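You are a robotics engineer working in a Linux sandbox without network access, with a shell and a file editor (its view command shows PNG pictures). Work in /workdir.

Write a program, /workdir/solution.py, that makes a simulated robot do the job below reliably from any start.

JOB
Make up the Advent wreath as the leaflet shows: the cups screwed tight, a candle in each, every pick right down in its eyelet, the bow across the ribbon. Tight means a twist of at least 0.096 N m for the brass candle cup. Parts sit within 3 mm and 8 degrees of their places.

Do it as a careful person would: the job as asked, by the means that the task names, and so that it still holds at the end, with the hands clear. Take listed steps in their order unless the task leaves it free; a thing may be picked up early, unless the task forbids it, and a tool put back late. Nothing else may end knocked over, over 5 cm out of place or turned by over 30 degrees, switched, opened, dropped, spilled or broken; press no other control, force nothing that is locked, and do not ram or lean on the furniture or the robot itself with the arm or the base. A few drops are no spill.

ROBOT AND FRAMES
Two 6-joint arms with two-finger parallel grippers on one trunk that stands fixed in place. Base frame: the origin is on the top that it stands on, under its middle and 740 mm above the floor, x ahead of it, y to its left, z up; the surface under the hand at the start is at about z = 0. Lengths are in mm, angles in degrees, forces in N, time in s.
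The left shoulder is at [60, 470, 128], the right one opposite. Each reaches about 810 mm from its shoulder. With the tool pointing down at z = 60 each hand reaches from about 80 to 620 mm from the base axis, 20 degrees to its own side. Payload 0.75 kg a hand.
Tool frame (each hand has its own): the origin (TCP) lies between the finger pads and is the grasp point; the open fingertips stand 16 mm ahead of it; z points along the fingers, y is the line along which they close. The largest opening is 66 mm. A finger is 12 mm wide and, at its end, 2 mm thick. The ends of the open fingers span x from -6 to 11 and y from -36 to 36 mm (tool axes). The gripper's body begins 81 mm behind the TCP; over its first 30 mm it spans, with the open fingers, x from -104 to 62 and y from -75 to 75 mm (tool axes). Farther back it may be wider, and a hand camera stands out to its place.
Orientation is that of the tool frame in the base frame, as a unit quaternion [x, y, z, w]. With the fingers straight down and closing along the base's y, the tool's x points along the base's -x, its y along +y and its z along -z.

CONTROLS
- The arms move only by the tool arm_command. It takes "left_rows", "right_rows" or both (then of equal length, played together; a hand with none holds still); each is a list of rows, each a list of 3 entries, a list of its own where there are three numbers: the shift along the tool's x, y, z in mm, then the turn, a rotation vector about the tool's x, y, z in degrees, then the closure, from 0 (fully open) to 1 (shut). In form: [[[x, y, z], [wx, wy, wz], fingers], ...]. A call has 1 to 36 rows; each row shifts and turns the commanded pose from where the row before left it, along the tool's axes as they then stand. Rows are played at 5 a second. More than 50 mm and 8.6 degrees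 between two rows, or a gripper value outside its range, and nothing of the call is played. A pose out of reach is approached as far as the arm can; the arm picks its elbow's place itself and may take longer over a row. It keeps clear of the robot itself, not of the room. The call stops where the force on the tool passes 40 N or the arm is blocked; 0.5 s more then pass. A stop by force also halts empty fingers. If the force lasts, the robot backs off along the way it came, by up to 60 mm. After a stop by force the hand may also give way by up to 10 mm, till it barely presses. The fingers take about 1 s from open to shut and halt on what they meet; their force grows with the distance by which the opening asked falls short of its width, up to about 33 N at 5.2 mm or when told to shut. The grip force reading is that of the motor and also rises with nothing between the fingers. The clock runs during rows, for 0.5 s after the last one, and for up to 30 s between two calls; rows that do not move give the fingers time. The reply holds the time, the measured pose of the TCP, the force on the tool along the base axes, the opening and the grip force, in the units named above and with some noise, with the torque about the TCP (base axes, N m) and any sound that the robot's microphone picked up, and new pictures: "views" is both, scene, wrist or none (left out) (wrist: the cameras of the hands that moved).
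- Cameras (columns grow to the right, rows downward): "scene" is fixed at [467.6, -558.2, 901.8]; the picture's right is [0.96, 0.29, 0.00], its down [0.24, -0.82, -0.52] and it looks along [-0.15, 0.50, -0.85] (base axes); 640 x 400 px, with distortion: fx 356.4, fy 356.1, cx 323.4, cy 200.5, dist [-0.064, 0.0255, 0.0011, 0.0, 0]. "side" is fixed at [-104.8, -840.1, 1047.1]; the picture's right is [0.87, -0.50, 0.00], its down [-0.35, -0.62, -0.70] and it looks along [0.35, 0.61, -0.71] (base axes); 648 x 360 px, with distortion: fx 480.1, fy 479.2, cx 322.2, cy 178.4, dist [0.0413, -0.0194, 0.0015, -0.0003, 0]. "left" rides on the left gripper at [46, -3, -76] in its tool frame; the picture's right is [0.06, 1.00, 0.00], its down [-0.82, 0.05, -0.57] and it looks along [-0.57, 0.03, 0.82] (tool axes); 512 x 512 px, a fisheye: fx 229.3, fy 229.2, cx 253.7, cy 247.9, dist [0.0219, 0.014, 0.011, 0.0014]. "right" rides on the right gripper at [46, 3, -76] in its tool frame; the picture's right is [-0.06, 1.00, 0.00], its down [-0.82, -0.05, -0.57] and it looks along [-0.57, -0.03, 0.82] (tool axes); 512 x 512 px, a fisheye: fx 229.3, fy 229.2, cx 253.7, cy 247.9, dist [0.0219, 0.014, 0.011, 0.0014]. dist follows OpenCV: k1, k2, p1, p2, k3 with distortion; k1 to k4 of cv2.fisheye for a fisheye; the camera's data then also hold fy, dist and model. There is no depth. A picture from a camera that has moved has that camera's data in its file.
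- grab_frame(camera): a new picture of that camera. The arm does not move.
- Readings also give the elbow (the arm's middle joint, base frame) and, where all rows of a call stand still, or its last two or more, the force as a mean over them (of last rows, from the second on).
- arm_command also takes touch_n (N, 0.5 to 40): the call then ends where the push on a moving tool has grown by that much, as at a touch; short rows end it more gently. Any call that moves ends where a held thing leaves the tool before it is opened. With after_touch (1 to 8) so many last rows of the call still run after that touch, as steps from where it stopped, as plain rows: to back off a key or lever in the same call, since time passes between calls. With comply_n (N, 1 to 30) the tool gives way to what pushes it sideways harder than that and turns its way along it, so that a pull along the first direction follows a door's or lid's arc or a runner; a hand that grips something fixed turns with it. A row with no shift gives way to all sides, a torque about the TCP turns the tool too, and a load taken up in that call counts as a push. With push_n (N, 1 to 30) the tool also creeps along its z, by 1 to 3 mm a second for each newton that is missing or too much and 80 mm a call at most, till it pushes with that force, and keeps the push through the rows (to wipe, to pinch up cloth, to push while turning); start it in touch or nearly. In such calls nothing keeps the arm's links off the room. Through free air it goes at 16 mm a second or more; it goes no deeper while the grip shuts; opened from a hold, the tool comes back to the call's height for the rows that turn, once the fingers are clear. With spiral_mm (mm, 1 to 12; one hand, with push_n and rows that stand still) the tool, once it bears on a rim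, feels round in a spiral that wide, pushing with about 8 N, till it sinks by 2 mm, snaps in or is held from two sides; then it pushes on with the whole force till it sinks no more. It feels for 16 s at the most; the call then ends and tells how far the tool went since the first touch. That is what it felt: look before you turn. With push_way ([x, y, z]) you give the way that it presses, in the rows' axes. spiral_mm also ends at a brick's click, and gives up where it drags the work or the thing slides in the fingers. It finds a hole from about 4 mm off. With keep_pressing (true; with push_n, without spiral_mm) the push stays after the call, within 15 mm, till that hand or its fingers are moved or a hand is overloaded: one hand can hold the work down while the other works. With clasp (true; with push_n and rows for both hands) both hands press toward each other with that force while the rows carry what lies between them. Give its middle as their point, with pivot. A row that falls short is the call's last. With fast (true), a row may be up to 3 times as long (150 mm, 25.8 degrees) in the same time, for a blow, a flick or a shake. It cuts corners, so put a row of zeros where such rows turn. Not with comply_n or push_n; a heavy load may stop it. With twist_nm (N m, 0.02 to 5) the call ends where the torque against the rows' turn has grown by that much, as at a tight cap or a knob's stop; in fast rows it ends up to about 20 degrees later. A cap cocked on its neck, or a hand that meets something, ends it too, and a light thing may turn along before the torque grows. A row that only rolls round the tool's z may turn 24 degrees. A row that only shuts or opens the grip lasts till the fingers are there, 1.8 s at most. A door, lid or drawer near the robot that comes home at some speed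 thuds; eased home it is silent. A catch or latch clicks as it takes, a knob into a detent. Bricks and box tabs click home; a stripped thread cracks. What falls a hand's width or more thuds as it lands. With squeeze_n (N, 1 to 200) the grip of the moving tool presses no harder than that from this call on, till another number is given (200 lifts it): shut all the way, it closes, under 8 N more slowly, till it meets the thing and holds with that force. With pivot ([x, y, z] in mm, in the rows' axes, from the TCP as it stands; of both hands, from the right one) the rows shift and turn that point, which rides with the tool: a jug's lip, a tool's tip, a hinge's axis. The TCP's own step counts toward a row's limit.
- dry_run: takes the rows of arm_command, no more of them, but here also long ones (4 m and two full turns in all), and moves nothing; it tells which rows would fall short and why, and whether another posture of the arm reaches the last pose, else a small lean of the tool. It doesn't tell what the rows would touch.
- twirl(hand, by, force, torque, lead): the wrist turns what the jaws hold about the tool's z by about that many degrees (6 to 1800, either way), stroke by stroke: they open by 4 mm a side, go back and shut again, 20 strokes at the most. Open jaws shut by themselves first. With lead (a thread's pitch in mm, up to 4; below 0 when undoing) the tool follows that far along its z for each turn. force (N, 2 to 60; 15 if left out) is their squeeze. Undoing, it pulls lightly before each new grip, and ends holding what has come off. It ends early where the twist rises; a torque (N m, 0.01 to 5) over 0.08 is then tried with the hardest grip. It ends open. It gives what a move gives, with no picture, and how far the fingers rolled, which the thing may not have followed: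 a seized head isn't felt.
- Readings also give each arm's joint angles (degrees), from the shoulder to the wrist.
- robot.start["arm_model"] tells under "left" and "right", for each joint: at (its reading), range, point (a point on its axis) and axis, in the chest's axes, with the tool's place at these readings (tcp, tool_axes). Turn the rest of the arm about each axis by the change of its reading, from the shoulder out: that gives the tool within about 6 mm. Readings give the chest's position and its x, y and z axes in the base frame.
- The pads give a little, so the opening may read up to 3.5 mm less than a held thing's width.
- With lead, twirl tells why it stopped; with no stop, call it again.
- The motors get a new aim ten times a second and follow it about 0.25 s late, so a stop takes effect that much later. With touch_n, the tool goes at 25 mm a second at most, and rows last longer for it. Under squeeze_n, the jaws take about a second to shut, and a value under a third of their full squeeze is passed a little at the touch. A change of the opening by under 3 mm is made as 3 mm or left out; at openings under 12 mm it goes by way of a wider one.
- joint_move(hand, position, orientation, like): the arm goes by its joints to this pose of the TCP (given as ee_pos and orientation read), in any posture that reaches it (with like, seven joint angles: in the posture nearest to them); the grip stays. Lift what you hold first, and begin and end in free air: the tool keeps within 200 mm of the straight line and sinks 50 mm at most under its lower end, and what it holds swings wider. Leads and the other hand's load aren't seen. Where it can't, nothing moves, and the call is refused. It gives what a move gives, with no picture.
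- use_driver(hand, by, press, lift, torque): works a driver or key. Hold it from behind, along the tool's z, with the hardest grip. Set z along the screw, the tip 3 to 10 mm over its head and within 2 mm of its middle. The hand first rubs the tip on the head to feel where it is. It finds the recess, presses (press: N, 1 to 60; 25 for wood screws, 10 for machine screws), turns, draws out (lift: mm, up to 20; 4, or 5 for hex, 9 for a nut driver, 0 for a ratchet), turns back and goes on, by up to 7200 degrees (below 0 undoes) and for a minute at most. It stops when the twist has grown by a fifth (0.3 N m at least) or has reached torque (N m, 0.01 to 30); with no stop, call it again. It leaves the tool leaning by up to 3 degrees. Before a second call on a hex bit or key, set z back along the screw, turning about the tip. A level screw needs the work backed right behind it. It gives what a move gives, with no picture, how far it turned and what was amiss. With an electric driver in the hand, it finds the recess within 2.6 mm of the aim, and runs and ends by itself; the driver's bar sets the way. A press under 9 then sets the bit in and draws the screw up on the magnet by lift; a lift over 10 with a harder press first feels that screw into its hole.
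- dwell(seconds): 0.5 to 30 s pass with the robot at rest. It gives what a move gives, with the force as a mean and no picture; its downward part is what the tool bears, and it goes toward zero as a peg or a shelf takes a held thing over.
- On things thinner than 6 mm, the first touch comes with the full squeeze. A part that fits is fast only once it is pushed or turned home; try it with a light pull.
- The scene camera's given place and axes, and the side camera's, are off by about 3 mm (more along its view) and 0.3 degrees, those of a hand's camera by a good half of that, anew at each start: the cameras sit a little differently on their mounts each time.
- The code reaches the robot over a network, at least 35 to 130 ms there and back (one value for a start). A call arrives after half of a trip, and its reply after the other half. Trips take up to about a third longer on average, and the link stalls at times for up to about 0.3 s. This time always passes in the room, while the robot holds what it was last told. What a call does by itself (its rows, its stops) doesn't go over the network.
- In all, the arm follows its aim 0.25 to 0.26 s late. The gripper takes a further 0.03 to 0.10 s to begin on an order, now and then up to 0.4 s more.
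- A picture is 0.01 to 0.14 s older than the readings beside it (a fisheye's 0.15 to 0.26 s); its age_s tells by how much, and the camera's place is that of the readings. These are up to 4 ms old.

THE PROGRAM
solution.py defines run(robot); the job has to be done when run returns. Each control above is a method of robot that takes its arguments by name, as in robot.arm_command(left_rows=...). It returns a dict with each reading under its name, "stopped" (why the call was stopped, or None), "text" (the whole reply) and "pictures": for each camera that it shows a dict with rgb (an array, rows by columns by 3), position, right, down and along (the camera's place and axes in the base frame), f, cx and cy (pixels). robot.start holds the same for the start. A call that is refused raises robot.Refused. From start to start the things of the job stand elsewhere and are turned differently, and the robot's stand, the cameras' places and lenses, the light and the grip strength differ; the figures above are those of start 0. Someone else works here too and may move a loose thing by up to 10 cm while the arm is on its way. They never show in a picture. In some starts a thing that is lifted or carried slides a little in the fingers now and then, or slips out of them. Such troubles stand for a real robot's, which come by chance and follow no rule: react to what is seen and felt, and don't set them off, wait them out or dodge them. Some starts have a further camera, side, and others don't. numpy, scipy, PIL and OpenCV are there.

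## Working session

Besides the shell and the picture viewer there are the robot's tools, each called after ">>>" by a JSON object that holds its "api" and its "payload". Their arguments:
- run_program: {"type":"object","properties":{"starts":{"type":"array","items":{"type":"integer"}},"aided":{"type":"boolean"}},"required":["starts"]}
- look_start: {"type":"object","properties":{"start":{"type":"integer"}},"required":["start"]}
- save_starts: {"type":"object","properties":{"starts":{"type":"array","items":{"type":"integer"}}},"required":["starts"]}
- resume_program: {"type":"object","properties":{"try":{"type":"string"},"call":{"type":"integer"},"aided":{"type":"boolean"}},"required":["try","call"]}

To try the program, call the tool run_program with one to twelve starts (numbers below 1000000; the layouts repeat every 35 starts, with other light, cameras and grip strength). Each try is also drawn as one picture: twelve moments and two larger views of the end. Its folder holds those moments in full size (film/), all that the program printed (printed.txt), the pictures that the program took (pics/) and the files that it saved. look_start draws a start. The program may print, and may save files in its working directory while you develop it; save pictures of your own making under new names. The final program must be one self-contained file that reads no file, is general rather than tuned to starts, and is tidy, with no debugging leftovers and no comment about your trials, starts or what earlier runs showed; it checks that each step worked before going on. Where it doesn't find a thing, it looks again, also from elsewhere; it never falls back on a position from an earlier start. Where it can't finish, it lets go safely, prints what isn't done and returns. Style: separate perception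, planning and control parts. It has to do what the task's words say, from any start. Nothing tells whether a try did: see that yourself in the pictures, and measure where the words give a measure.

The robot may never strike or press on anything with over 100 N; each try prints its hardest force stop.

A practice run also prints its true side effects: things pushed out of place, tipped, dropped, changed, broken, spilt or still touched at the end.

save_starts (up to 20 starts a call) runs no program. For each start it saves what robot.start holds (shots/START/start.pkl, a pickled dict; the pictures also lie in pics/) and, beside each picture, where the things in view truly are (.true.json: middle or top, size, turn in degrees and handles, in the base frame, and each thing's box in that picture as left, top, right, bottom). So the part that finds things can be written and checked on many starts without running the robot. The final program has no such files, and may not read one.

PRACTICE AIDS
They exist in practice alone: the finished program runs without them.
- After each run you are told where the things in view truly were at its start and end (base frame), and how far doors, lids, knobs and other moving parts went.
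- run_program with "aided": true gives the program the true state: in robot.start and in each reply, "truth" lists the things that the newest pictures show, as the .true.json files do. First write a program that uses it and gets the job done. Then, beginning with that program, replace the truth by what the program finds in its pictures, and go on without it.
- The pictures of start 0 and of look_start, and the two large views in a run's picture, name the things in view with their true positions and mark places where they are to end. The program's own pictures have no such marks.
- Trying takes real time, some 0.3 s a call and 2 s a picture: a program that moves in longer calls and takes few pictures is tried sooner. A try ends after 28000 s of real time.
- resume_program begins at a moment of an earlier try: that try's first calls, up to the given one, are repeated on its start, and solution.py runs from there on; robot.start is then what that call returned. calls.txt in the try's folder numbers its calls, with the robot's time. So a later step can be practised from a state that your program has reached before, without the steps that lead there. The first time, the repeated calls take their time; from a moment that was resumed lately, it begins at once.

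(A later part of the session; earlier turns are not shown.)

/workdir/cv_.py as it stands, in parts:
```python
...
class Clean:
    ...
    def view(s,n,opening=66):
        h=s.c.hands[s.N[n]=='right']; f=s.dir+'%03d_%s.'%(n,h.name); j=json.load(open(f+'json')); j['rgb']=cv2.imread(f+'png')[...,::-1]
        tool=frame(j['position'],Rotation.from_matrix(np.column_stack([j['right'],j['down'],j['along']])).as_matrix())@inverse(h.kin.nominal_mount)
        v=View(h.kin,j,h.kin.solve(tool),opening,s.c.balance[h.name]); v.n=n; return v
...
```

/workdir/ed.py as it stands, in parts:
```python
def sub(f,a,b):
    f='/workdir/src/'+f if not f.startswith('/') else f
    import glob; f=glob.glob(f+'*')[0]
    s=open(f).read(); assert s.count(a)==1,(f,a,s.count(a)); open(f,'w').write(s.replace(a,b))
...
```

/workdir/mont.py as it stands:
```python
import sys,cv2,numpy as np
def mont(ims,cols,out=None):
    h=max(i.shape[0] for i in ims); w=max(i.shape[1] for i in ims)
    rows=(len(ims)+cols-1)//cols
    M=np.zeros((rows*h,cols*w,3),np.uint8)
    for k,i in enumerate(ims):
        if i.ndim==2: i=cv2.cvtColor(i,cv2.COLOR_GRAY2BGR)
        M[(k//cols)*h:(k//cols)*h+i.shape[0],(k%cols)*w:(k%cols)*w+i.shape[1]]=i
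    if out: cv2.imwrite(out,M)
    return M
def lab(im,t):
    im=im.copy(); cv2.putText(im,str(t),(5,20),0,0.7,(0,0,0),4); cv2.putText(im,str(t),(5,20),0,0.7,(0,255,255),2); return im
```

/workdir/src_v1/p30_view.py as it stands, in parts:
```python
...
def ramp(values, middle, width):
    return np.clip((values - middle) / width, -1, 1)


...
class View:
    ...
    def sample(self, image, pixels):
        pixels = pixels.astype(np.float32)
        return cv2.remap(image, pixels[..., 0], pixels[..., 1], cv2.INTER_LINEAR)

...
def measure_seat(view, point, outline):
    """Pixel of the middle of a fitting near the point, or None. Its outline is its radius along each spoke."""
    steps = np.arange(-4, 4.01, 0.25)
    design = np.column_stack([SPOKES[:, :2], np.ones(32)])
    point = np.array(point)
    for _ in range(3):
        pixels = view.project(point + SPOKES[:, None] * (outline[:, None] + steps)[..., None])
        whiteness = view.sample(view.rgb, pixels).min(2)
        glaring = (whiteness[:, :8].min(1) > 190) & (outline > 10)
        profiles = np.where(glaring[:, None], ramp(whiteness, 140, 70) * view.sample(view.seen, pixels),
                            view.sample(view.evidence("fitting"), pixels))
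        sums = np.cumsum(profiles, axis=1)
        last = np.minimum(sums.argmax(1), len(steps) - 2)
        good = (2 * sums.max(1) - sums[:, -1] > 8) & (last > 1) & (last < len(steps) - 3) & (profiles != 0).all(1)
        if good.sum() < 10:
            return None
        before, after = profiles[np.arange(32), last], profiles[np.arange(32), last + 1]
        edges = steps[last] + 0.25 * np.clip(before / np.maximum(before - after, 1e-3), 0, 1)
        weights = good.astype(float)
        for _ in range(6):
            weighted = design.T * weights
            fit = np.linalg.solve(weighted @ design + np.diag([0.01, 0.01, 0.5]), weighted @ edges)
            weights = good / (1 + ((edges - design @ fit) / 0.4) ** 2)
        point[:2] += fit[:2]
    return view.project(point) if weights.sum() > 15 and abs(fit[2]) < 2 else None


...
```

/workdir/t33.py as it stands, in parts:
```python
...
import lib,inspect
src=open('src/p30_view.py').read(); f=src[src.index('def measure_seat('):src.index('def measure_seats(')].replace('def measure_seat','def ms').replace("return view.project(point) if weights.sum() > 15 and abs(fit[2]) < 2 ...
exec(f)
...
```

```bash
cd /workdir && cat > /tmp/e.py <<'EOF'
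from ed import *
sub('src/p30_view.py','''        glaring = (whiteness[:, :8].min(1) > 190) & (outline > 10)
        profiles = np.where(glaring[:, None], ramp(whiteness, 140, 70) * view.sample(view.seen, pixels),
''','''        glare = whiteness[:, :4].mean(1, keepdims=True)
        glaring = (glare[:, 0] > 140) & (outline > 10)
        profiles = np.where(glaring[:, None], ramp(whiteness, glare / 2, 50) * view.sample(view.seen, pixels),
''')
sub('src/p30_view.py','''        weights = good.astype(float)
''','''        edges += 0.9 * glaring  # Colour bleeds that much farther than brightness.
        weights = good.astype(float)
''')
EOF
cat ed.py; PYTHONPATH=. python /tmp/e.py; cat src/p50_plan.py
```

```text
def sub(f,a,b):
    f='/workdir/src/'+f if not f.startswith('/') else f
    import glob; f=glob.glob(f+'*')[0]
    s=open(f).read(); assert s.count(a)==1,(f,a,s.count(a)); open(f,'w').write(s.replace(a,b))
def between(f,a,b,new):
    """replace from marker a up to (not including) marker b"""
    import glob; f=glob.glob('/workdir/src/'+f+'*')[0]
    s=open(f).read(); assert s.count(a)==1,(f,a,s.count(a)); i=s.index(a); j=s.index(b,i+1) if b else len(s); open(f,'w').write(s[:i]+new+s[j:])
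# ======================================================================================
# Planning: room to move
# ======================================================================================

DOWN = np.diag([-1.0, 1.0, -1.0])

# The hand as balls of x, y, z and radius in the tool frame; a finger's y counts from half the opening.
FINGER_BALLS = np.array([(x, y, z, radius) for z, y, radius, xs in (
    (14, 1.5, 2, (-3.5, 1, 6)), (7, 2.5, 2.5, (-5, 1, 8)), (-2, 4, 3.5, (-7, 1, 9.5)), (-14, 6.5, 5, (-10, 0, 11)),
    (-28, 10, 7.5, (-13, 0, 13)), (-43, 14, 10, (-15, 0, 15)), (-58, 18, 14, (-14, 16))) for x in xs])
BODY_BALLS = np.array([(x, y, z, 21) for x in (-16, 16) for y in (-62, -31, 0, 31, 62) for z in (-88, -108)]
                      + [(48, 0, -82, 18), (42, 0, -108, 20), (-84, 0, -108, 27), (-50, 0, -125, 25),
                         (0, 0, -140, 38), (0, 0, -175, 38)], float)


def part_balls(part):
    corners = place(part.pose, part.kind.corners[::len(part.kind.corners) // 40])
    return np.column_stack([corners, np.zeros(len(corners))])


def hand_balls(opening, part=None):
    """The hand with what it holds (a part in the tool frame), as balls; the fingers come first."""
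    finger = FINGER_BALLS + (0, opening / 2, 0, 0)
    return np.concatenate([finger, finger * (1, -1, 1, 1), BODY_BALLS] + ([part_balls(part)] if part else []))


def moved_balls(pose, balls):
    return np.column_stack([place(pose, balls[:, :3]), balls[:, 3]])


def arm_balls(kin, q, balls):
    """The hand's balls and the arm's links in the base frame."""
    tool, _, joints = kin.chain(q)
    links = np.r_[np.linspace(joints[1], joints[2], 5)[3:], np.linspace(joints[2], joints[4], 7)[1:]]
    return np.r_[moved_balls(tool, balls), np.column_stack([links, np.full(len(links), 40)])]


def gap_between(first, second):
    return float((cdist(first[:, :3], second[:, :3]) - first[:, 3:] - second[:, 3]).min())


class Room:
    """Height map of what the hands must keep clear of."""

    CELL = 3.0
    CELLS = 240
    MIDDLE = np.array([330.0, 0.0])
    REACHES = np.array([0, 3, 6, 9, 12, 18, 27, 39, 54, 69])

    def __init__(self, ring, shoulders):
        steps = np.arange(-self.CELLS, self.CELLS + 1) * self.CELL
        self.x, self.y = np.meshgrid(self.MIDDLE[0] + steps, self.MIDDLE[1] + steps, indexing="ij")
        self.bounds = 900.0 * ((self.x > 720) | (np.hypot(self.x, self.y) < 55))
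        for shoulder in shoulders:
            self.bounds[np.hypot(self.x - shoulder[0], self.y - shoulder[1]) < 105] = 110
        self._lay_out(np.r_[ring[0] - 21, ring[1], wrap(4 * ring[2]) / 4])
        self.layers = None

    def _lay_out(self, mat):
        """Place the mat, and the leaflet that leans back behind it."""
        ahead, aside = np.tensordot(turn(-UP * mat[2])[:2, :2], [self.x - mat[0], self.y - mat[1]], 1)
        self.ground = MAT_Z * (np.abs(ahead) < MAT_SIZE[0] / 2 + 2) * (np.abs(aside) < MAT_SIZE[1] / 2 + 2)
        beyond = ahead - MAT_SIZE[0] / 2 - 7
        self.fixed = np.maximum(self.bounds, np.minimum(1.85 * beyond, 290) * (np.abs(aside) < 215))

    def cells(self, points):
        cells = np.round((points[..., :2] - self.MIDDLE) / self.CELL).astype(int) + self.CELLS
        return tuple(np.clip(cells, 0, 2 * self.CELLS).T)

    def map_ground(self, views):
        """Take the mat and the wooden racks on it from these views."""
        self._lay_out(find_mat(views, self.MIDDLE, self.CELLS, self.CELL))
        well_on_mat = cv2.erode(self.ground, disc(3)) > 0
        wood = covered_by(views, "wood", self.MIDDLE, self.CELLS, self.CELL, RACK_Z) * well_on_mat
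        self.ground[cv2.morphologyEx(wood, cv2.MORPH_CLOSE, np.ones((13, 13))) > 0] = RACK_Z

    def furnish(self, ring, parts):
        """Work out the heights with the ring and these parts in the room."""
        heights = np.maximum(self.fixed, self.ground)
        off_crest = np.abs(np.hypot(self.x - ring[0], self.y - ring[1]) - RING_RADIUS)
        heights = np.float32(np.maximum(heights, np.where(off_crest < 35, RING_Z - 2 - 0.012 * off_crest ** 2, 0)))
        for part in parts:
            corners = place(part.pose, part.kind.corners)
            for piece, _ in part.kind.pieces:
                hull = cv2.convexHull(np.int32(np.column_stack(self.cells(corners[piece])[::-1])))
                cover = cv2.fillConvexPoly(np.zeros_like(heights), hull, 1)
                heights = np.maximum(heights, cover * np.float32(corners[piece][:, 2].max()))
        layers = [heights]
        for step in np.diff(self.REACHES):
            layers.append(cv2.dilate(layers[-1], disc(step / self.CELL)))
        self.layers = np.dstack(layers)

    def sunk(self, part):
        """How deep a part seems to lie in the ground or in the leaflet, through errors of measurement."""
        corners = place(part.pose, part.kind.corners)
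        floor = np.maximum(self.fixed[self.cells(corners)], min(self.ground[self.cells(corners)].min(), MAT_Z))
        return max(float((floor - corners[:, 2]).max()), 0.0)

    def gaps(self, balls):
        """Each ball's distance from the things in the room."""
        above = balls[:, 2:3] - self.layers[self.cells(balls)]
        return np.minimum(above, self.REACHES + 1.5).max(1) - balls[:, 3]

    def sight_gap(self, eye, target):
        """How closely the line of sight passes the things in the room, but for those right at the target."""
        line = target + unit(eye - target) * np.arange(24, norm(eye - target), 6)[:, None]
        return float(self.gaps(np.pad(line, ((0, 0), (0, 1)))).min())


# ======================================================================================
# Planning: grasps
# ======================================================================================

class Grasp:
    """A way to hold a kind of part: the tool's pose in the part's frame."""

    def __init__(self, height, width, reach, lean, spin, cost, passing):
        rotation = turn(UP * spin) @ turn(-Y * lean) @ DOWN
        self.tool = frame(UP * height - rotation[:, 2] * reach, rotation)
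        self.width, self.cost, self.passing = width, cost, passing
        self.family = (height, lean)
        self.opening = width + 18

    def narrowed(self):
        """The same grasp for where there is little room."""
        grasp = copy.copy(self)
        grasp.opening, grasp.cost = self.width + 9, self.cost + 4
        return grasp


def grasp_set(kind, height, width, reach, leans, spins=24, passing=False):
    """Grasps at that height above the tip. A lean above zero lets the camera see the tip; each has its cost."""
    return [Grasp(height + kind.tip[2], width, reach, lean * DEG, k * 2 * np.pi / spins, cost, passing)
            for lean, cost in leans.items() for k in range(spins)]


def head_grasps(kind, height):
    leans = {25: 0.5, 33: 0, 42: 0.3, 52: 1.2, 62: 3, 72: 4, 15: 3, 90: 8}
    others = {0: 4, -30: 6, -60: 5, -90: 4, 115: 5, -115: 5}
    return grasp_set(kind, height, 30, 7, leans) + grasp_set(kind, height, 30, 7, others, passing=True)


def stem_grasps(kind):
    costs = {90: 2, 105: 1, 120: 0.5, 140: 0.5, 160: 1}
    leans = {sign * lean: cost for lean, cost in costs.items() for sign in (1, -1)}
    head = part_balls(Part(kind, np.eye(4)))
    head = head[head[:, 2] > kind.tip[2] + 17]
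    return [grasp for grasp in grasp_set(kind, 7, 6, 10, {**leans, 180: 1}, passing=True)
            if kind.round or gap_between(moved_balls(grasp.tool, hand_balls(grasp.opening)), head) > 0]


GRASPS = {
    CUP: grasp_set(CUP, 29, 28, 8, {0: 0.6, 12: 0.2, 24: 0, 35: 0.3, 45: 0.8, 55: 1.5, 65: 3, 78: 5})
    + grasp_set(CUP, 29, 28, 8, {-20: 2, -40: 4, -78: 6})
    + grasp_set(CUP, 12, 42, 8, {100: 8, -100: 8, 130: 8, -130: 8, 160: 8, -160: 8}, passing=True),
    CONE: head_grasps(CONE, 35) + stem_grasps(CONE),
    GOLD_BAUBLE: head_grasps(GOLD_BAUBLE, 36) + stem_grasps(GOLD_BAUBLE),
    RED_BAUBLE: head_grasps(RED_BAUBLE, 36) + stem_grasps(RED_BAUBLE),
    BOW: grasp_set(BOW, 28, 15, 9, {0: 0, 10: 0, -10: 0.3, 20: 0.6, -20: 1.2, 30: 3, -30: 4}, spins=2)
    + stem_grasps(BOW),
    CANDLE: grasp_set(CANDLE, 72, 22, 3, {15: 1, 30: 0.2, 45: 0, 60: 0.2, 75: 0.8, 90: 2, 0: 2, -30: 4})
    + grasp_set(CANDLE, 74, 22, 8, {55: 2.5, 70: 2.5, 90: 3})
    + grasp_set(CANDLE, 22, 22, 8, {90: 2, 115: 1, 140: 1, -115: 1, -140: 1}, passing=True),
}
# For each lean, grasps all round a cup, clockwise.
SCREW_GRASPS = [grasp_set(CUP, 28.5, 28, 7, {lean: cost}, spins=36)[::-1]
                for lean, cost in ((0, 0), (10, 1.4), (18, 1.6), (26, 1.8), (34, 2.1), (42, 2.6))]
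SCREW_OPENING = 46


def next_touch(misses, ray):
    """Offset from a seat's rim at which to feel for it next, given the offsets of the touches that missed it.

    The camera judges distance along its ray worst; how high the misses stopped tells about that error.
    """
    steps = np.arange(-8, 8.1, 0.25)
    grid = np.stack(np.meshgrid(steps, steps, [0.0], indexing="ij"), -1)[:, :, 0]
    along = level(bearing(ray))
    height = np.clip(np.median([miss[2] for miss in misses[-9:]] or [0.0]), -4, 4)
    off = grid + (0.6 * height - 0.3) * along * min(np.tan(between(ray, -UP)), 1.3)
    chance = (1 + ((off @ along / 1.3) ** 2 + (off @ cross(UP, along) / 0.9) ** 2) / 3) ** -2.5
    for age, miss in enumerate(reversed(misses)):
        chance *= 1 - 0.9 * 0.95 ** age * np.exp(-(np.linalg.norm((grid - miss)[..., :2], axis=2) / 1.15) ** 4)
    return grid.reshape(-1, 3)[blur(chance, 2.5).argmax()]


# ======================================================================================
# Planning: postures and routes
# ======================================================================================

class Planner:
    """Finds postures and routes for one arm that keep clear of the room and of the other arm."""

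    def __init__(self, room, hand, other):
        self.room, self.hand, self.kin, self.balls = room, hand, hand.kin, hand.balls
        self.other = arm_balls(other.kin, other.q, other.balls)
        self.prospects = {}

    def clearance(self, q):
        balls = arm_balls(self.kin, q, self.balls)
        return min(float(self.room.gaps(balls).min()), gap_between(balls, self.other))

    def strain(self, q):
        """How awkward a posture is."""
        bent = (q[3] / (55 * DEG)) ** 2 + (q[5] / (110 * DEG)) ** 2
        return bent + 2 * max(0.0, 1 - self.kin.margin(q) / (15 * DEG)) + 1.5 * (q[4] < 0)

    def judge(self, poses, balls, least=0.0):
        """Cost of going through these tool poses, with the first posture; the cost is infinite if one fails."""
        first, q, strain, gap, overlap = None, None, 0.0, np.inf, 0.0
        for pose in poses:
            last, q = q, self.kin.solve(pose, q)
            if q is None or self.kin.margin(q) < 0 or last is not None and np.abs(q - last).max() > 40 * DEG:
                return np.inf, None
            first = q if first is None else first
            gaps = self.room.gaps(arm_balls(self.kin, q, balls))
            gap = min(gap, gaps.min() + 5, gaps[2 * len(FINGER_BALLS):].min())
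            if gaps.min() < least:
                return np.inf, None
            strain, overlap = max(strain, self.strain(q)), max(overlap, -1.5 - gaps.min())
        return strain + 3 * max(0.0, 1 - gap / 10) + 15 * overlap, first

    def seating(self, held, seat, facing):
        """The best pose of the held part with its tip at the seat's rim, and its cost."""
        kind, best = held.kind, (np.inf, None)
        balls = hand_balls(GRASPS[kind][0].width + 10)
        for spin in np.arange(24) * np.pi / 12 if kind.round else (facing, facing + np.pi):
            pose = frame(seat - kind.tip, turn(UP * spin))
            tool = pose @ inverse(held.pose)
            cost, _ = self.judge([shifted(tool, UP * lift) for lift in (-SEAT_DEPTH[kind], 25)], balls, least=-1.5)
            best = min(best, (cost, pose), key=rating)
        return best

    def picking(self, part, grasp, tried):
        """Cost of taking the part with that grasp; it is dearer near tool poses that have been tried in vain."""
        tool = part.pose @ grasp.tool
        if tool[2, 2] > -0.3:
            return np.inf
        poses = [tool, backed(tool, 20), backed(tool, 45), shifted(tool, 35 * UP)]
        repeats = sum(norm(difference(tool, other) * (1, 1, 1, 45, 45, 45)) < 20 for other in tried)
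        unseen = self.room.sight_gap((poses[2] @ self.kin.mount())[:3, 3], part.middle) < 3
        return self.judge(poses, hand_balls(grasp.opening), least=-4.5)[0] + 4 * repeats + 4 * unseen

    def prospect(self, kind, grasp, seat, facing):
        """Cost of what follows on a grasp: seating the part, or else passing it to the other hand."""
        if grasp.family not in self.prospects:
            cost = 15 if grasp.passing else self.seating(Part(kind, inverse(grasp.tool)), seat, facing)[0]
            self.prospects[grasp.family] = min(cost, 25)
        return self.prospects[grasp.family]

    def best_grasp(self, part, seat, facing, tried=()):
        """The cost of the cheapest grasp of a loose part, and that grasp."""
        best, part = (np.inf, None), Part(part.kind, shifted(part.pose, UP * self.room.sunk(part)))
        grasps = GRASPS[part.kind] + [grasp.narrowed() for grasp in GRASPS[part.kind]]
        for grasp in sorted(grasps, key=lambda grasp: grasp.cost):
            cost = grasp.cost + self.prospect(part.kind, grasp, seat, facing) if grasp.cost < best[0] else np.inf
            if cost < best[0]:
                best = min(best, (cost + self.picking(part, grasp, tried), grasp), key=rating)
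        return best

    def taking_over(self, giver, seat, facing):
        """A grasp of the part that the giver's hand holds, and the posture in which that hand offers it."""
        held, options = giver.hand.held, []
        grip_height = place(inverse(held.pose), 8 * UP)[2]
        in_the_way = np.r_[hand_balls(giver.hand.opening), hand_balls(giver.hand.opening + 14)]
        for grasp in GRASPS[held.kind]:
            tool = held.pose @ grasp.tool
            stages = ((25, grasp.opening), (0, grasp.opening), (0, grasp.width - 3))
            gap = min(gap_between(moved_balls(backed(tool, back), hand_balls(opening)), in_the_way)
                      for back, opening in stages)
            if gap > 0 and abs(grasp.family[0] - grip_height) > 12:
                tightness = np.interp(gap, (0, 3, 10), (20, 3, 0))
                options.append((grasp.cost + self.prospect(held.kind, grasp, seat, facing) + tightness, grasp))
        best = (np.inf, None, None)
        for cost, grasp in sorted(options, key=rating)[:40]:
            if cost + 2 < best[0]:
                strain, posture = self._meeting(giver, held.pose @ grasp.tool, hand_balls(grasp.opening))
                best = min(best, (cost + strain, grasp, posture), key=rating)
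        return best[1:]

    def _meeting(self, giver, relative, balls):
        """Cost and the giver's posture for the best place where this tool has that pose in the giver's tool frame."""
        across = unit(self.kin.shoulder - giver.kin.shoulder)
        pair = axes(UP - relative[:3, 2], UP + relative[:3, 2] + 0.01 * X)
        best, loaded = (np.inf, None), giver.balls
        rolls, leans = (0, 40, -40, 90, -90, 180), (0, 30, -30)
        for x, z, roll, slope, yaw in itertools.product((190, 290), (130, 200, 270), rolls, leans, leans):
            rotation = turn(UP * yaw * DEG) @ turn(X * slope * DEG) @ turn(Y * roll * DEG) @ axes(across, -UP) @ pair.T
            offer = frame((x, 0, z), rotation)
            cost, posture = giver.judge([offer, backed(offer, 45)], loaded, least=20)
            if cost < best[0]:
                cost += z / 150 + self.judge([backed(offer @ relative, 45), offer @ relative], balls, least=20)[0]
                best = min(best, (cost, posture), key=rating)
        return best

    def strokes(self, cup):
        """The merit of the best run of grasps that follow a cup clockwise, and these grasps."""
        best, balls = (-np.inf, None), hand_balls(SCREW_OPENING)
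        for grasps in SCREW_GRASPS:
            postures = [self.judge([cup.pose @ grasp.tool], balls, least=3)[1] for grasp in grasps]
            run, last = [], None
            for grasp, q in 2 * list(zip(grasps, postures)):
                awkward = q is None or max(abs(q[5]) / 155, abs(q[3]) / 70) > DEG or q[2] < 36 * DEG
                if awkward or self.kin.solve(backed(cup.pose @ grasp.tool, 40)) is None:
                    run = []
                    continue
                run, last = run + [grasp] if run and np.abs(q - last).max() < 40 * DEG else [grasp], q
                if len(run) > 3:
                    best = max(best, (len(run) / (1 + grasp.cost), run), key=rating)
        return best

    def free_spot(self):
        """A tool pose in which the held part rests on bare ground, upright if it can be."""
        held, pose = self.hand.held, self.hand.pose
        steps, balls = np.arange(-240, 241, 30), hand_balls(self.hand.opening + 16, held)
        spots = [pose[:3, 3] * (1, 1, 0) + (x, y, 0) for x, y in sorted(itertools.product(steps, steps), key=norm)]
        for spot in spots:
            ground, around = self.room.layers[self.room.cells(spot)][[0, -2]]
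            down = axes(-UP, self.kin.shoulder - spot)
            for rotation in (swing(down @ held.pose[:3, 2], UP) @ down, down) * int(ground == around <= MAT_Z):
                lowest = place(frame(spot, rotation) @ held.pose, held.kind.corners)[:, 2].min()
                tool = frame(spot + UP * (ground - lowest), rotation)
                if self.judge([shifted(tool, 30 * UP), tool], balls, least=-3)[0] < np.inf:
                    return tool
        raise Trouble(f"there is no room to put the {held.kind.name} down")

    def viewpoints(self, target, count, surroundings):
        """Postures that show the target, past its surroundings, from directions as far apart as can be."""
        options, mount, balls = [], self.kin.mount(), np.r_[self.balls, hand_balls(20)]
        outward = level(bearing(target - self.kin.shoulder))
        choices = itertools.product(range(0, 360, 30), (25, 50), (140, 180, 230), (0, 25), (0, 25))
        for azimuth, slope, distance, nod, lean in choices:
            way = level(azimuth * DEG) * np.sin(slope * DEG) - UP * np.cos(slope * DEG)
            rotation = turn(cross(outward, UP) * lean * DEG) @ turn(UP * azimuth * DEG) @ turn(-Y * nod * DEG) @ DOWN
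            ray = way @ rotation @ mount[:3, :3]
            if abs(ray[0]) > 0.12 and ray[1] > -0.35 or not -0.7 < ray[1] < 0.35:
                continue
            cost, q = self.judge([frame(target - way * distance - rotation @ mount[:3, 3], rotation)], balls, least=18)
            if q is not None:
                gap = surroundings.sight_gap(target - way * distance, target)
                options.append((0.3 * cost + distance / 100 + 0.4 * max(0.0, 16 - gap), way, q))
        chosen, ways = [], []
        while options and len(chosen) < count:
            _, way, q = min(((cost - 3 * min([between(way, other) for other in ways] + [1.2]), way, q)
                             for cost, way, q in options), key=rating)
            chosen.append(q)
            ways.append(way)
        return chosen

    def plain_background(self, tool):
        """A posture near that tool pose in which the held part is seen against the bare ground."""
        held, steps = self.hand.held, np.arange(-180, 181, 30)
        shifts = sorted((np.array([x, y, z]) for x in steps for y in steps for z in (25, 50)), key=norm)
        steep = frame(tool[:3, 3] + 25 * UP, axes(-UP, self.kin.shoulder - tool[:3, 3]))
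        for start, shift in itertools.product((tool, steep), shifts):
            eye, tip, middle = place(shifted(start, shift), [self.kin.mount()[:3, 3], held.tip, held.middle])
            behind = np.concatenate([point + unit(point - eye) * np.arange(0, length, 10)[:, None]
                                     for point, length in ((middle, 150), (tip, 220))])
            aloft = behind[behind[:, 2] > MAT_Z + 2]
            if behind[-1, 2] < 0 and np.all(self.room.layers[self.room.cells(aloft)][:, 5] < aloft[:, 2]):
                _, q = self.judge([shifted(start, shift)], self.balls, least=14)
                if q is not None:
                    return q
        return self.hand.q

    def lookouts(self, tool, view, points):
        """Postures near that tool pose from which the points are seen past the fingers and the load of that view."""
        steps = np.arange(-60, 61, 10)
        shifts = sorted((np.array([x, y, z]) for x in steps for y in steps for z in (22, 36, 54, 72, 90)), key=norm)
        while shifts:
            shift = shifts.pop(0)
            camera = shifted(tool, shift) @ self.kin.mount()
            steep = between(camera[:3, 3] - points.mean(0), UP) < 55 * DEG
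            if steep and view.sample(view.seen, view.project(points, camera)[None]).min() > 0.5:
                _, q = self.judge([shifted(tool, shift)], self.balls, least=10)
                if q is not None:
                    yield q
                    shifts = [other for other in shifts if norm(other - shift) > 25]

    def _passable(self, start, end, margin):
        """Whether the way between two postures is clear by the margin; near each end it need be no wider than there."""
        ends = [(self.kin.forward(q)[:3, 3], self.clearance(q) - 2) for q in (start, end)]
        count = int(np.abs((end - start) * (1, 1, 1, 0.5, 0.5, 0.4)).max() / DEG) + 2
        for share in sorted(np.linspace(0, 1, count), key=lambda share: abs(share - 0.5)):
            q = start + (end - start) * share
            gap = self.clearance(q)
            if gap < margin:
                here = self.kin.forward(q)[:3, 3]
                if all(gap < least + 0.2 * max(norm(here - point) - 15, 0) for point, least in ends):
                    return False
        return True

    def _raised(self, q):
        """Postures that are drawn back and up from this one."""
        pose = self.kin.forward(q)
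        inward = level(bearing(self.kin.shoulder - pose[:3, 3]))
        shifts = [-45 * pose[:3, 2]]
        shifts += [up * UP + back * inward for up, back in ((50, 0), (60, 50), (110, 0), (120, 90), (170, 150))]
        raised = [self.kin.solve(shifted(pose, shift), q) for shift in shifts]
        return [other for other in raised if other is not None and self.clearance(other) > 12]

    def route(self, goal):
        """Postures to pass on the shortest free way to the goal, the goal included."""
        nodes = np.array([self.hand.q, goal, self.hand.rest_posture, *self._raised(self.hand.q), *self._raised(goal)])
        lengths = cdist(nodes, nodes, "cityblock", w=(6, 5, 4, 1.5, 2, 0.8)) + 0.3
        for margin in (14, 7):
            ways, reached = [(0.0, 0.0, [0])], set()
            while ways:
                _, length, way = heapq.heappop(ways)
                if way[-1] in reached or len(way) > 1 and not self._passable(*nodes[way[-2:]], margin):
                    continue
                if way[-1] == 1:
                    return nodes[way[1:]]
                reached.add(way[-1])
                for node, step in enumerate(lengths[way[-1]]):
                    heapq.heappush(ways, (length + step + lengths[node, 1], length + step, way + [node]))
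        raise Trouble(f"the {self.hand.name} arm finds no free way")

Traceback (most recent call last):
  File "/tmp/e.py", line 2, in <module>
    sub('src/p30_view.py','''        glaring = (whiteness[:, :8].min(1) > 190) & (outline > 10)
    ~~~^^^^^^^^^^^^^^^^^^^^^^^^^^^^^^^^^^^^^^^^^^^^^^^^^^^^^^^^^^^^^^^^^^^^^^^^^^^^^^^^^^^^^^^^
  File "/workdir/ed.py", line 3, in sub
    import glob; f=glob.glob(f+'*')[0]
                   ~~~~~~~~~~~~~~~~^^^
IndexError: list index out of range
```

```bash
cd /workdir && cat src/p60_control.py
```

```text
# ======================================================================================
# Control
# ======================================================================================

class Trouble(Exception):
    """A step did not work."""


class Refusal(Trouble):
    """The robot did not take a call; nothing has moved."""


class Hand:
    """Moves one arm through true poses, making up for its encoder errors and its joints' friction.

    A joint only follows once its command leads by the width of a dead band. That width and the
    command's bias are tracked for each joint and are added to every row.
    """

    OPEN = 66.0
    STIFFNESS = np.array([43.0, 330.0, 300.0, 45.0, 45.0, 35.0])  # N m per radian
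    DEAD_BAND = np.array([0.31, 0.26, 0.53, 0.13, 0.13, 0.3]) * DEG
    LEAST_STEP = np.array([0.05, 0.05, 0.06, 0.15, 0.1, 0.3]) * DEG
    DEAD_BAND_PER_LOAD = np.array([0, 0.07, 0, 0, 0, 0]) * DEG

    def __init__(self, robot, name):
        self.robot, self.name = robot, name
        self.kin = Kinematics(robot.start, name)
        self.closure = 0.0
        self.held = None
        side = np.sign(self.kin.shoulder[1])
        self.rest_posture = self.kin.solve(frame((290, 380 * side, 230), axes(-UP, (-1, 0.4 * side, 0))))
        self.read(robot.start)
        self.lead = np.column_stack([np.zeros(6), self.DEAD_BAND])
        self.lead_spread = np.tile(np.diag([0.3 * DEG, 0.06 * DEG]) ** 2, (6, 1, 1))
        self.lose_aim()

    def read(self, reply):
        angles = np.radians(reply[self.name + "_joint angles"])[Kinematics.JOINTS]
        gap = np.array(reply[self.name + "_ee_pos"]) - self.kin.forward(angles)[:3, 3]
        rounding = np.linalg.lstsq(self.kin.jacobian(angles)[:3, :3], gap, rcond=0.05)[0]
        angles[:3] += np.clip(rounding, -0.05 * DEG, 0.05 * DEG)
        self.reading = angles
        self.torques = self.kin.weight_torques(angles)
        self.opening = reply[self.name + "_opening"]
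        self.force = np.array(reply.get(self.name + "_mean force", reply[self.name + "_force"]))
        along = Rotation.from_quat(reply[self.name + "_orientation"]).apply(UP)
        self.twist = -float(along @ reply[self.name + "_ft_torque"])
        self.reply = reply

    @property
    def q(self):
        return self.reading + self.kin.joint_errors(self.torques)

    @property
    def pose(self):
        return self.kin.forward(self.q)

    @property
    def balls(self):
        return hand_balls(self.opening, self.held)

    @property
    def load(self):
        """The held part in the base frame."""
        return Part(self.held.kind, self.pose @ self.held.pose)

    def _rows(self, aims):
        """Rows that lead the commanded pose through these joint angles."""
        rows, last, before = [], self.kin.forward(self.aim), self.aim
        for aim in aims:
            whole = difference(last, self.kin.forward(aim))
            parts = int(max(norm(whole[:3]) / 46, norm(whole[3:]) / (8.2 * DEG))) + 1
            for k in range(1, parts + 1):
                angles = before + (aim - before) * k / parts
                pose = self.kin.forward(angles)
                step = inverse(last) @ pose
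                rows.append((angles, [step[:3, 3].tolist(), (turn_vector(step[:3, :3]) / DEG).tolist(), self.closure]))
                last = pose
            before = aim
        return rows

    def _call(self, control, **arguments):
        try:
            self.read(control(**arguments))
        except self.robot.Refused as refusal:
            raise Refusal(f"the {self.name} arm refuses to move: {refusal}") from refusal
        if self.reply["stopped"]:
            self.lose_aim()
            raise Trouble(f"the {self.name} arm {self.reply['stopped']}")

    def command(self, aims, **options):
        """Play the aims."""
        rows = self._rows(aims)
        for first in range(0, len(rows), 36):
            batch = rows[first:first + 36]
            self._call(self.robot.arm_command, **{self.name + "_rows": [row for _, row in batch]}, **options)
            self.aim = batch[-1][0]

    def lose_aim(self):
        """Take up the command again from the readings, after a call that has changed it."""
        self.aim = self.reading - self.torques / self.STIFFNESS
        self.heading = np.zeros(6)
        self.lead[:, 0] = 0
        self.lead_spread[:, 0, :] = self.lead_spread[:, :, 0] = 0
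        self.lead_spread[:, 0, 0] = (0.5 * DEG) ** 2

    def renew_aim(self):
        """In free air: set the command to a known pose where the hand is."""
        self.lose_aim()
        self._joint_move(self.aim)

    def _joint_move(self, aim):
        pose = self.kin.forward(aim)
        self._call(self.robot.joint_move, hand=self.name, like=np.insert(aim / DEG, 2, 0).tolist(),
                   position=pose[:3, 3].tolist(), orientation=Rotation.from_matrix(pose[:3, :3]).as_quat().tolist())
        self.aim = aim

    def _lead(self, torques):
        """How far the command must lead the joints, under their weight and in their present heading."""
        width = self.lead[:, 1] + self.DEAD_BAND_PER_LOAD * np.abs(torques)
        return self.lead[:, 0] - torques / self.STIFFNESS + self.heading * width

    def aims(self, path, push=0.0):
        """Commands that lead through a list of true joint angles, bearing down with the push in N."""
        aims, last = [], self.reading
        self.heading = np.sign(np.linalg.solve(self.kin.jacobian(last), (0, 0, -push, 0, 0, 0))) * (0, 1, 1, 0, 1, 0)
        for q in path:
            torques = self.kin.weight_torques(q)
            target = q - self.kin.joint_errors(torques)
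            moving = np.abs(target - last) > self.LEAST_STEP
            self.heading, last = np.where(moving, np.sign(target - last), self.heading), np.where(moving, target, last)
            aims.append(last + self._lead(torques) + self._give(q, push))
        return aims

    def _give(self, q, push):
        """How far the joints give when the hand bears down with that force."""
        return -push * self.kin.jacobian(q)[2] / 1000 / self.STIFFNESS if push else 0

    def follow(self, path, free=True, rest=1):
        """Go through a list of true joint angles. In free air the leads are measured."""
        start, aims = self.reading, self.aims(path)
        self.command(aims + aims[-1:] * rest)
        if free:
            self._learn(start)

    def shift(self, shift, step=8.0, free=True):
        self.follow(self.line(shifted(self.pose, shift), step), free)

    def close_in(self, goal, way, distances):
        """Come up to the goal in that way, feeling at each of these distances from it that nothing is met too early."""
        for distance in [*distances, 0, 0, 0]:
            self.follow(self.line(shifted(goal, -distance * way), 3 + distance / 4))
            gap = norm(goal[:3, 3] - self.pose[:3, 3])
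            if -self.force @ way > 6:
                self.follow([self.q], free=False)
                if gap > 5:
                    raise Trouble(f"the {self.name} hand meets something on its way")
                return
            if distance == 0 and gap < 2.5:
                return

    def go(self, postures):
        """Go from posture to posture, straight in joint space. Rows cannot lead through a straight wrist."""
        path, last = [], self.q
        whole = [q for start, end in itertools.pairwise([last, *postures]) for q in self.arc(start, end)]
        for q in [q for q in whole[:-1] if abs(q[4]) > 10 * DEG] + whole[-1:]:
            if last[4] * q[4] > 0 and min(abs(last[4]), abs(q[4])) > 10 * DEG:
                path, last = path + [q], q
                continue
            if path:
                self.follow(path, free=False, rest=0)
            torques = self.kin.weight_torques(q)
            self.heading, path = np.sign(q - last), []
            try:
                self._joint_move(q - self.kin.joint_errors(torques) + self._lead(torques))
                last = q
            except Refusal:
                if q is whole[-1] or norm(q - last) > 50 * DEG:
                    raise
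        self.follow(path or [last], rest=2)

    def _learn(self, start):
        travel = min(norm(self.reading - start), 1.0)
        surprises = self.aim - self.reading - self._lead(self.torques)
        for j, surprise in enumerate(surprises):
            spread = self.lead_spread[j]
            spread += np.diag([0.12 * DEG, 0.004 * DEG]) ** 2 + np.diag([0.15 * DEG, 0.02 * DEG]) ** 2 * travel
            h = np.array([1.0, self.heading[j]])
            if abs(self.reading[j] - start[j]) > 0.07 * DEG and self.heading[j] or surprise * self.heading[j] > 0:
                gain = spread @ h / (h @ spread @ h + (0.05 * DEG) ** 2)
                self.lead[j] += gain * surprise
                self.lead[j, 1] = np.clip(self.lead[j, 1], 0.5 * self.DEAD_BAND[j], 2 * self.DEAD_BAND[j])
                spread -= np.outer(gain, h @ spread)

    def posture(self, pose, near=None):
        q = self.kin.solve(pose, near)
        if q is None:
            raise Trouble(f"the {self.name} arm cannot reach that far")
        return q

    def through(self, poses):
        """Joint angles for tool poses that follow closely on the present one."""
        path = [self.q]
        for pose in poses:
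            path.append(self.posture(pose, path[-1]))
        return path[1:]

    def line(self, goal, step=25.0):
        """Joint angles along a straight line to the goal."""
        start = self.pose
        whole = difference(start, goal)
        count = int(max(norm(whole[:3]) / step, norm(whole[3:]) / (7 * DEG))) + 1
        return self.through([nudged(start, whole * k / count) for k in range(1, count + 1)])

    def arc(self, start, goal, step=35.0):
        """Joint angles along a straight line in joint space."""
        length = sum(norm(a[:3, 3] - b[:3, 3]) for a, b in itertools.pairwise(
            [self.kin.forward(start + (goal - start) * k / 4) for k in range(5)]))
        count = int(max(length / step, np.abs(goal - start).max() / (7 * DEG))) + 1
        return [start + (goal - start) * k / count for k in range(1, count + 1)]

    def touch_down(self, goal, point, beyond):
        """Lower a point of the tool frame through its place at the goal, till it meets something or is that far beyond.

        In these short shifts each joint keeps turning one way, so that its friction stays as it is
        and a small rise of the force shows.
        Returns where the point passed that place or ended above it, and its height at the end.
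        """
        aim = place(goal, point)
        outward = level(bearing(aim - self.kin.shoulder))
        ways = np.array([outward, cross(UP, outward), UP])
        for start in ((0, 8, 24), (0, 3.5, 15)):
            self.follow(self.line(shifted(goal, start @ ways), 4))
        gaps, forces = [ways @ (place(self.pose, point) - aim)], []
        while gaps[-1][2] > -beyond and len(gaps) < 40:
            out, aside, height = gaps[-1]
            drop = 1.5 if -3 < height < 4 else 2.5 if abs(height) < 8 else 4.0
            mending = (np.clip(-0.7 * out, -0.3 * drop, 0.3 * drop), min(-0.7 * aside, 0)) if height > 0.5 else (0, 0)
            step = np.r_[(*mending, -drop) @ ways, 0, 0, 0]
            self.command([self.aim + np.linalg.solve(self.kin.jacobian(self.aim), step)])
            gaps.append(ways @ (place(self.pose, point) - aim))
            forces.append(self.force[2])
            push = forces[-1] - np.mean(forces[:-1][:5] or forces)
            if push > (2.3 if -4 < gaps[-1][2] < 4 else 3.5) + max(height - gaps[-1][2] - 0.4, 0) * 2:
                break
        passed = next(gap for gap in gaps if gap[2] < max(gaps[-1][2], -0.5) + 1)
        log('     down', *gaps[1:])  # dev
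        return aim + passed @ ways, aim[2] + gaps[-1][2]

    def press(self, force):
        """Bear down harder by that force, on what the hand has touched down on."""
        self.command([self.aim + self._give(self.q, force * k / 3) for k in (1, 2, 3, 3)])

    def look(self):
        """Stand still and return the hand camera's picture."""
        self.command([self.aim], views="wrist")
        return self.reply["pictures"][self.name]

    def grip(self, opening, rows=1, **options):
        self.closure = float(np.clip(1 - opening / self.OPEN, 0, 1))
        self.command([self.aim] * rows, **options)
        return self.opening

    def let_go(self, opening):
        """Take the strain off the joints, then open."""
        self.follow([self.q], free=False)
        self.held = None
        self.grip(opening, rows=2)
```

```bash
cd /workdir && sed -i "s#src/p30_view.py#p30#" /tmp/e.py && PYTHONPATH=. python /tmp/e.py; cat rc.py pl.py pv.py | cut -c1-250; python rc.py 026_start160; python rc.py 026_start174; python rc.py 026_start164
```

```text
# recoveries in a clean run
import sys
for run in sys.argv[1:]:
    L=[l.split() for l in open(f'/workdir/runs/{run}/calls.txt') if l[0].isdigit()]; J=[int(l[0]) for l in L if 'joint_move' in l]; print(run,J)
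# pl.py run:a-b ... : whole pictures of a clean run
import sys,glob,cv2
from mont import *
ims=[]
for a in sys.argv[1:]:
    run,r=a.split(':'); lo,hi=map(int,r.split('-'))
    for f in sorted(glob.glob(f'runs/{run}/pics/*.png'),key=lambda f:int(f.split('/')[-1].split('_')[0])):
        n=int(f.split('/')[-1].split('_')[0])
        if lo<=n<=hi: ims.append(lab(cv2.resize(cv2.imread(f)[60:400,86:426],(255,255),interpolation=cv2.INTER_AREA),f'{run[9:]} {n}'))
mont(ims[:24],6,'v/a.png')
# pv.py run x,y,z first-last maxdist [n]: crops of a clean run's pictures aimed at a point (reported camera poses)
from lib import *
import glob
run=sys.argv[1]; P=np.array(eval(sys.argv[2]),float); a,b=map(int,sys.argv[3].split('-')); ims=[]
for f in sorted(glob.glob(f'runs/{run}/pics/*.json'),key=lambda f:int(f.split('/')[-1].split('_')[0])):
    n=int(f.split('/')[-1].split('_')[0]); j=json.load(open(f))
    if not a<=n<=b or j.get('model')!='fisheye' or norm(P-j['position'])>float(sys.argv[4]): continue
    u=Lens(j).pixels((P-j['position'])@np.column_stack([j['right'],j['down'],j['along']])); im=cv2.imread(f[:-4]+'png')
    ims.append(lab(cv2.resize(cv2.getRectSubPix(im,(200,200),tuple(u)),(300,300)),str(n)))
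N=int(sys.argv[5]) if len(sys.argv)>5 else 10
mont(ims[:N],min(5,len(ims)),'v/a.png'); print(len(ims))
026_start160 [1, 2, 478, 482, 1518, 1522]
026_start174 [1, 2, 498, 503, 1230, 1245, 1450, 1454]
026_start164 [1, 2, 1117, 1121, 1123, 1127, 1183, 1187, 1717, 1721]
```

```bash
cd /workdir && sed -n 462,482p runs/026_start160/calls.txt | cut -c1-200; ls runs/026_start160; ls runs/026_start160/pics | sort -n | awk -F_ '$1>440 && $1<540' | grep png | tr '\n' ' '; ls runs/026_start174/pics | sort -n | awk -F_ '$1>440 && $1<560' | grep png | tr '\n' ' '; grep -h "closed" runs/02[345]*/dev.txt | awk '{for(i=1;i<=NF;i++) if($i=="op") print int($(i+1))}' | sort -n | uniq -c | tr '\n' ';'
```

```text
462 771.2 s arm_command
463 772.4 s arm_command
464 773.6 s arm_command
465 774.8 s arm_command
466 776.0 s arm_command
467 777.3 s arm_command
468 778.1 s arm_command
469 779.1 s arm_command
470 780.3 s arm_command
471 786.9 s arm_command
472 787.8 s arm_command
473 789.2 s arm_command
474 790.8 s arm_command
475 792.0 s arm_command
476 793.3 s arm_command
477 794.7 s arm_command
478 795.5 s joint_move
479 796.5 s arm_command
480 797.9 s arm_command
481 798.9 s arm_command
482 799.8 s joint_move
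calls.txt
film
film.png
pics
printed.txt
solution.py
447_left.png 449_left.png 476_left.png 480_right.png 499_right.png 520_right.png 536_left.png 538_left.png 443_left.png 445_left.png 449_left.png 452_left.png 462_left.png 464_left.png 500_left.png 503_left.png 520_left.png 539_left.png 555_left.png 557_left.png 559_left.png      13 4;      5 13;     15 14;     74 20;      1 24;     29 26;    533 27;     80 28;      1 31;      1 38;      2 39;      4 40;
```

```bash
cd /workdir && grep -H -B3 -A2 -E "closed.* op (31|38|39|40)" runs/02[345]*/dev.txt | grep -v down | cut -c6-170 | head -50; python pl.py 026_start160:476-520 026_start174:500-539 && python -c "
import cv2
ims=[cv2.resize(cv2.imread(f'runs/026_start{s}/pics/{n}.png')[130:370,136:376],(400,400),interpolation=cv2.INTER_CUBIC) for s,n in ((160,'480_right'),(160,'499_right'),(160,'520_right'),(174,'503_left'),(174,'520_left'),(174,'539_left'))]
from mont import *
mont(ims,3,'v/a.png')"
```

```text
024_start70/dev.txt-500 803    cup cup [448.  -17.6  63.6] T0 q0.94
024_start70/dev.txt-500 803    TRUE brass candle cup [446.0, -12.0, 62.0] yaw 6.0 tilt 0 [46.0, 78.0] [([375.0, -74.0, 32.0], -95.0)]
024_start70/dev.txt-502 806    at [ -1.5  -1.7 -12.2]
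024_start70/dev.txt:503 808    closed r [448.4 -21.8  70. ] F [4.1 4.5 0.2] op 40.2 23.1 
024_start70/dev.txt-503 808 TROUBLE the cup is not between the fingers
024_start70/dev.txt-514 824 locate ring 6.886075496673584 [372.5 -79.5 173.9] was [374.3 -77.6 173.9]

024_start79/dev.txt-413 683 handover to right -4.0 100.0 [190.   0. 270.] [ 67.7  -3.3 100.   28.3  37.9  24. ]
024_start79/dev.txt-417 700    hover cup [191.9 -12.2 257.5] T48 q0.76
024_start79/dev.txt-420 704    at [0.3 1.9 1.5]
024_start79/dev.txt:421 706    closed r [190.5 -18.9 261.7] F [-1.1 -2.5 -0.3] op 39.9 23.0 
024_start79/dev.txt-427 715    held moved [ 1.  -0.3 -1.2  2.  -2.9  2.1] tip [15.3  0.3  4.9] op 39.9 0.35 0.60 0.60
024_start79/dev.txt-427 715    held cup [-0.6 -0.3  6.9] T83 q0.60

024_start79/dev.txt-581 933    cup cup [437.2  20.9  60.2] T0 q0.94
024_start79/dev.txt-581 933    TRUE brass candle cup [440.0, 18.0, 61.0] yaw -38.0 tilt 0 [45.0, 77.0] [([376.0, -51.0, 32.0], -89.0)]
024_start79/dev.txt-583 935    at [-0.9  1.5 -5.9]
024_start79/dev.txt:584 937    closed l [434.4  21.7  73.8] F [-0.7  0.7  0.4] op 39.9 22.3 
024_start79/dev.txt-584 937 TROUBLE the cup is not between the fingers
024_start79/dev.txt-595 953 locate ring 6.7889227867126465 [369.5 -47.5 181.7] was [372.1 -48.4 181.7]

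024_start91/dev.txt-523 820    cup cup [428.3  75.2  61.7] T0 q0.96
024_start91/dev.txt-523 820    TRUE brass candle cup [426.0, 74.0, 62.0] yaw -140.0 tilt 0 [46.0, 78.0] [([361.0, 8.0, 32.0], -90.0)]
024_start91/dev.txt-525 823    at [-0.1  0.3 -5.5]
024_start91/dev.txt:526 825    closed l [427.6  76.   72.5] F [ 0.7 -1.1  1.3] op 40.5 22.8 
024_start91/dev.txt-526 825 TROUBLE the cup is not between the fingers
024_start91/dev.txt-537 842 locate ring 7.158143043518066 [359.   10.  179.3] was [360.2   8.8 179.3]

024_start93/dev.txt-405 671 grasp left cost 0.2 13.0 12.0
024_start93/dev.txt-408 679    hover cup [177.6 190.2  20. ] T0 q0.86
024_start93/dev.txt-411 683    at [-0.4  0.1 -0.4]
024_start93/dev.txt:412 684    closed l [176.1 192.   40.9] F [ 0.2 -0.3  0.2] op 38.9 20.9 
024_start93/dev.txt-412 684 TROUBLE the cup is not between the fingers
024_start93/dev.txt-423 700 locate ring 6.796142101287842 [367.  -53.  175.1] was [366.7 -52.3 175.1]

024_start94/dev.txt-243 442 handover to right -4.0 100.0 [290.  -0. 200.] [48.9 20.7 78.6 46.3 69.8 37.5]
024_start94/dev.txt-247 460    hover cup [281.2 -16.3 197.6] T56 q0.75
024_start94/dev.txt-250 464    at [-0.8  0.5  1.3]
024_start94/dev.txt:251 466    closed r [276.7 -21.8 201.4] F [-1.3 -1.9 -0.2] op 40.2 23.3 
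024_start94/dev.txt-257 475    held moved [-2.   0.1  0.9 -0.2 -1.8  0.1] tip [10.6  0.1  8.2] op 40.2 0.46 0.63 0.63
024_start94/dev.txt-257 475    held cup [-5.2  0.1 10.5] T82 q0.63

025_start129/dev.txt-298 547 handover to right -4.0 100.0 [290.   0. 200.] [49.1 20.8 78.2 45.6 70.  38.8]
025_start129/dev.txt-302 564    hover cup [276.3 -10.6 187.4] T56 q0.80
025_start129/dev.txt-307 570    at [ 0.8 -1.2  0.2]
025_start129/dev.txt:308 572    closed r [272.2 -17.2 191.8] F [-1.5 -1.8  0.1] op 40.0 23.1 
025_start129/dev.txt-314 582    held moved [ 0.8 -0.1 -0.1  0.   0.2  0. ] tip [12.6 -0.1  6.4] op 40.0 0.53 0.54 0.54
025_start129/dev.txt-314 582    held cup [-3.1 -0.1  9.3] T80 q1.00

025_start129/dev.txt-1157 1871 handover to left 0.0 25.0 [290.  -0. 200.] [56.2 11.3 89.7 28.5 47.8 93.6]
```

View /workdir/v/a.png

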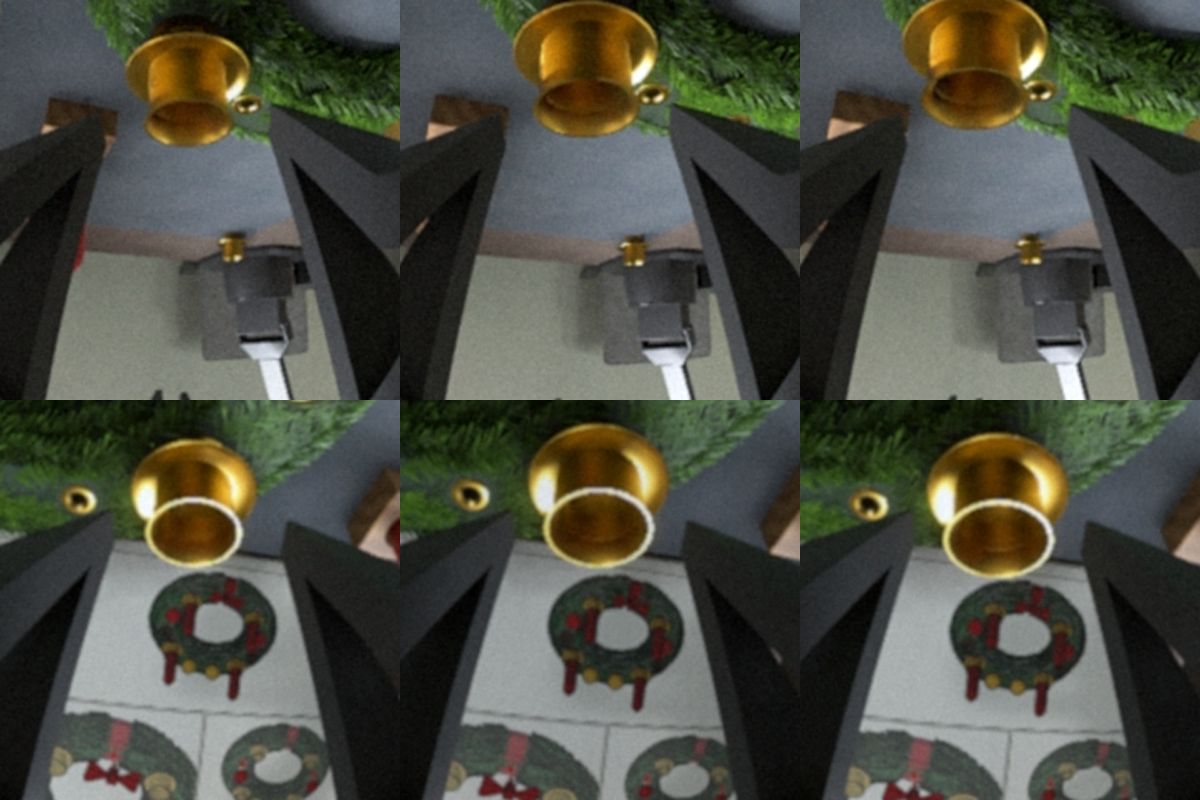

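```bash
cd /workdir && cat e13.py | cut -c1-200; cat lg.sh; python pl.py 026_start164:1120-1260
```

```text
_print=print
def print(*a,**k):
    if k or not str(a[0]).startswith('Setback'): _print(*a,**k)
_run=run
def run(robot):
    try: _run(robot)
    except Exception as e: log('EXC',traceback.format_exc()[-900:]); print('CRASH',repr(e)[:200])
# lg.sh run first last [exclude-regex]
awk -v a=$2 -v b=$3 '$1+0>=a && $1+0<=b' runs/$1/dev.txt | grep -vE "${4:-down}" | sed -E 's/  +/ /g; s/\[ /[/g; s/brass candle //; s/\[\(.*//; s/\.0([], ])/\1/g' | cut -c1-${5:-175}
```

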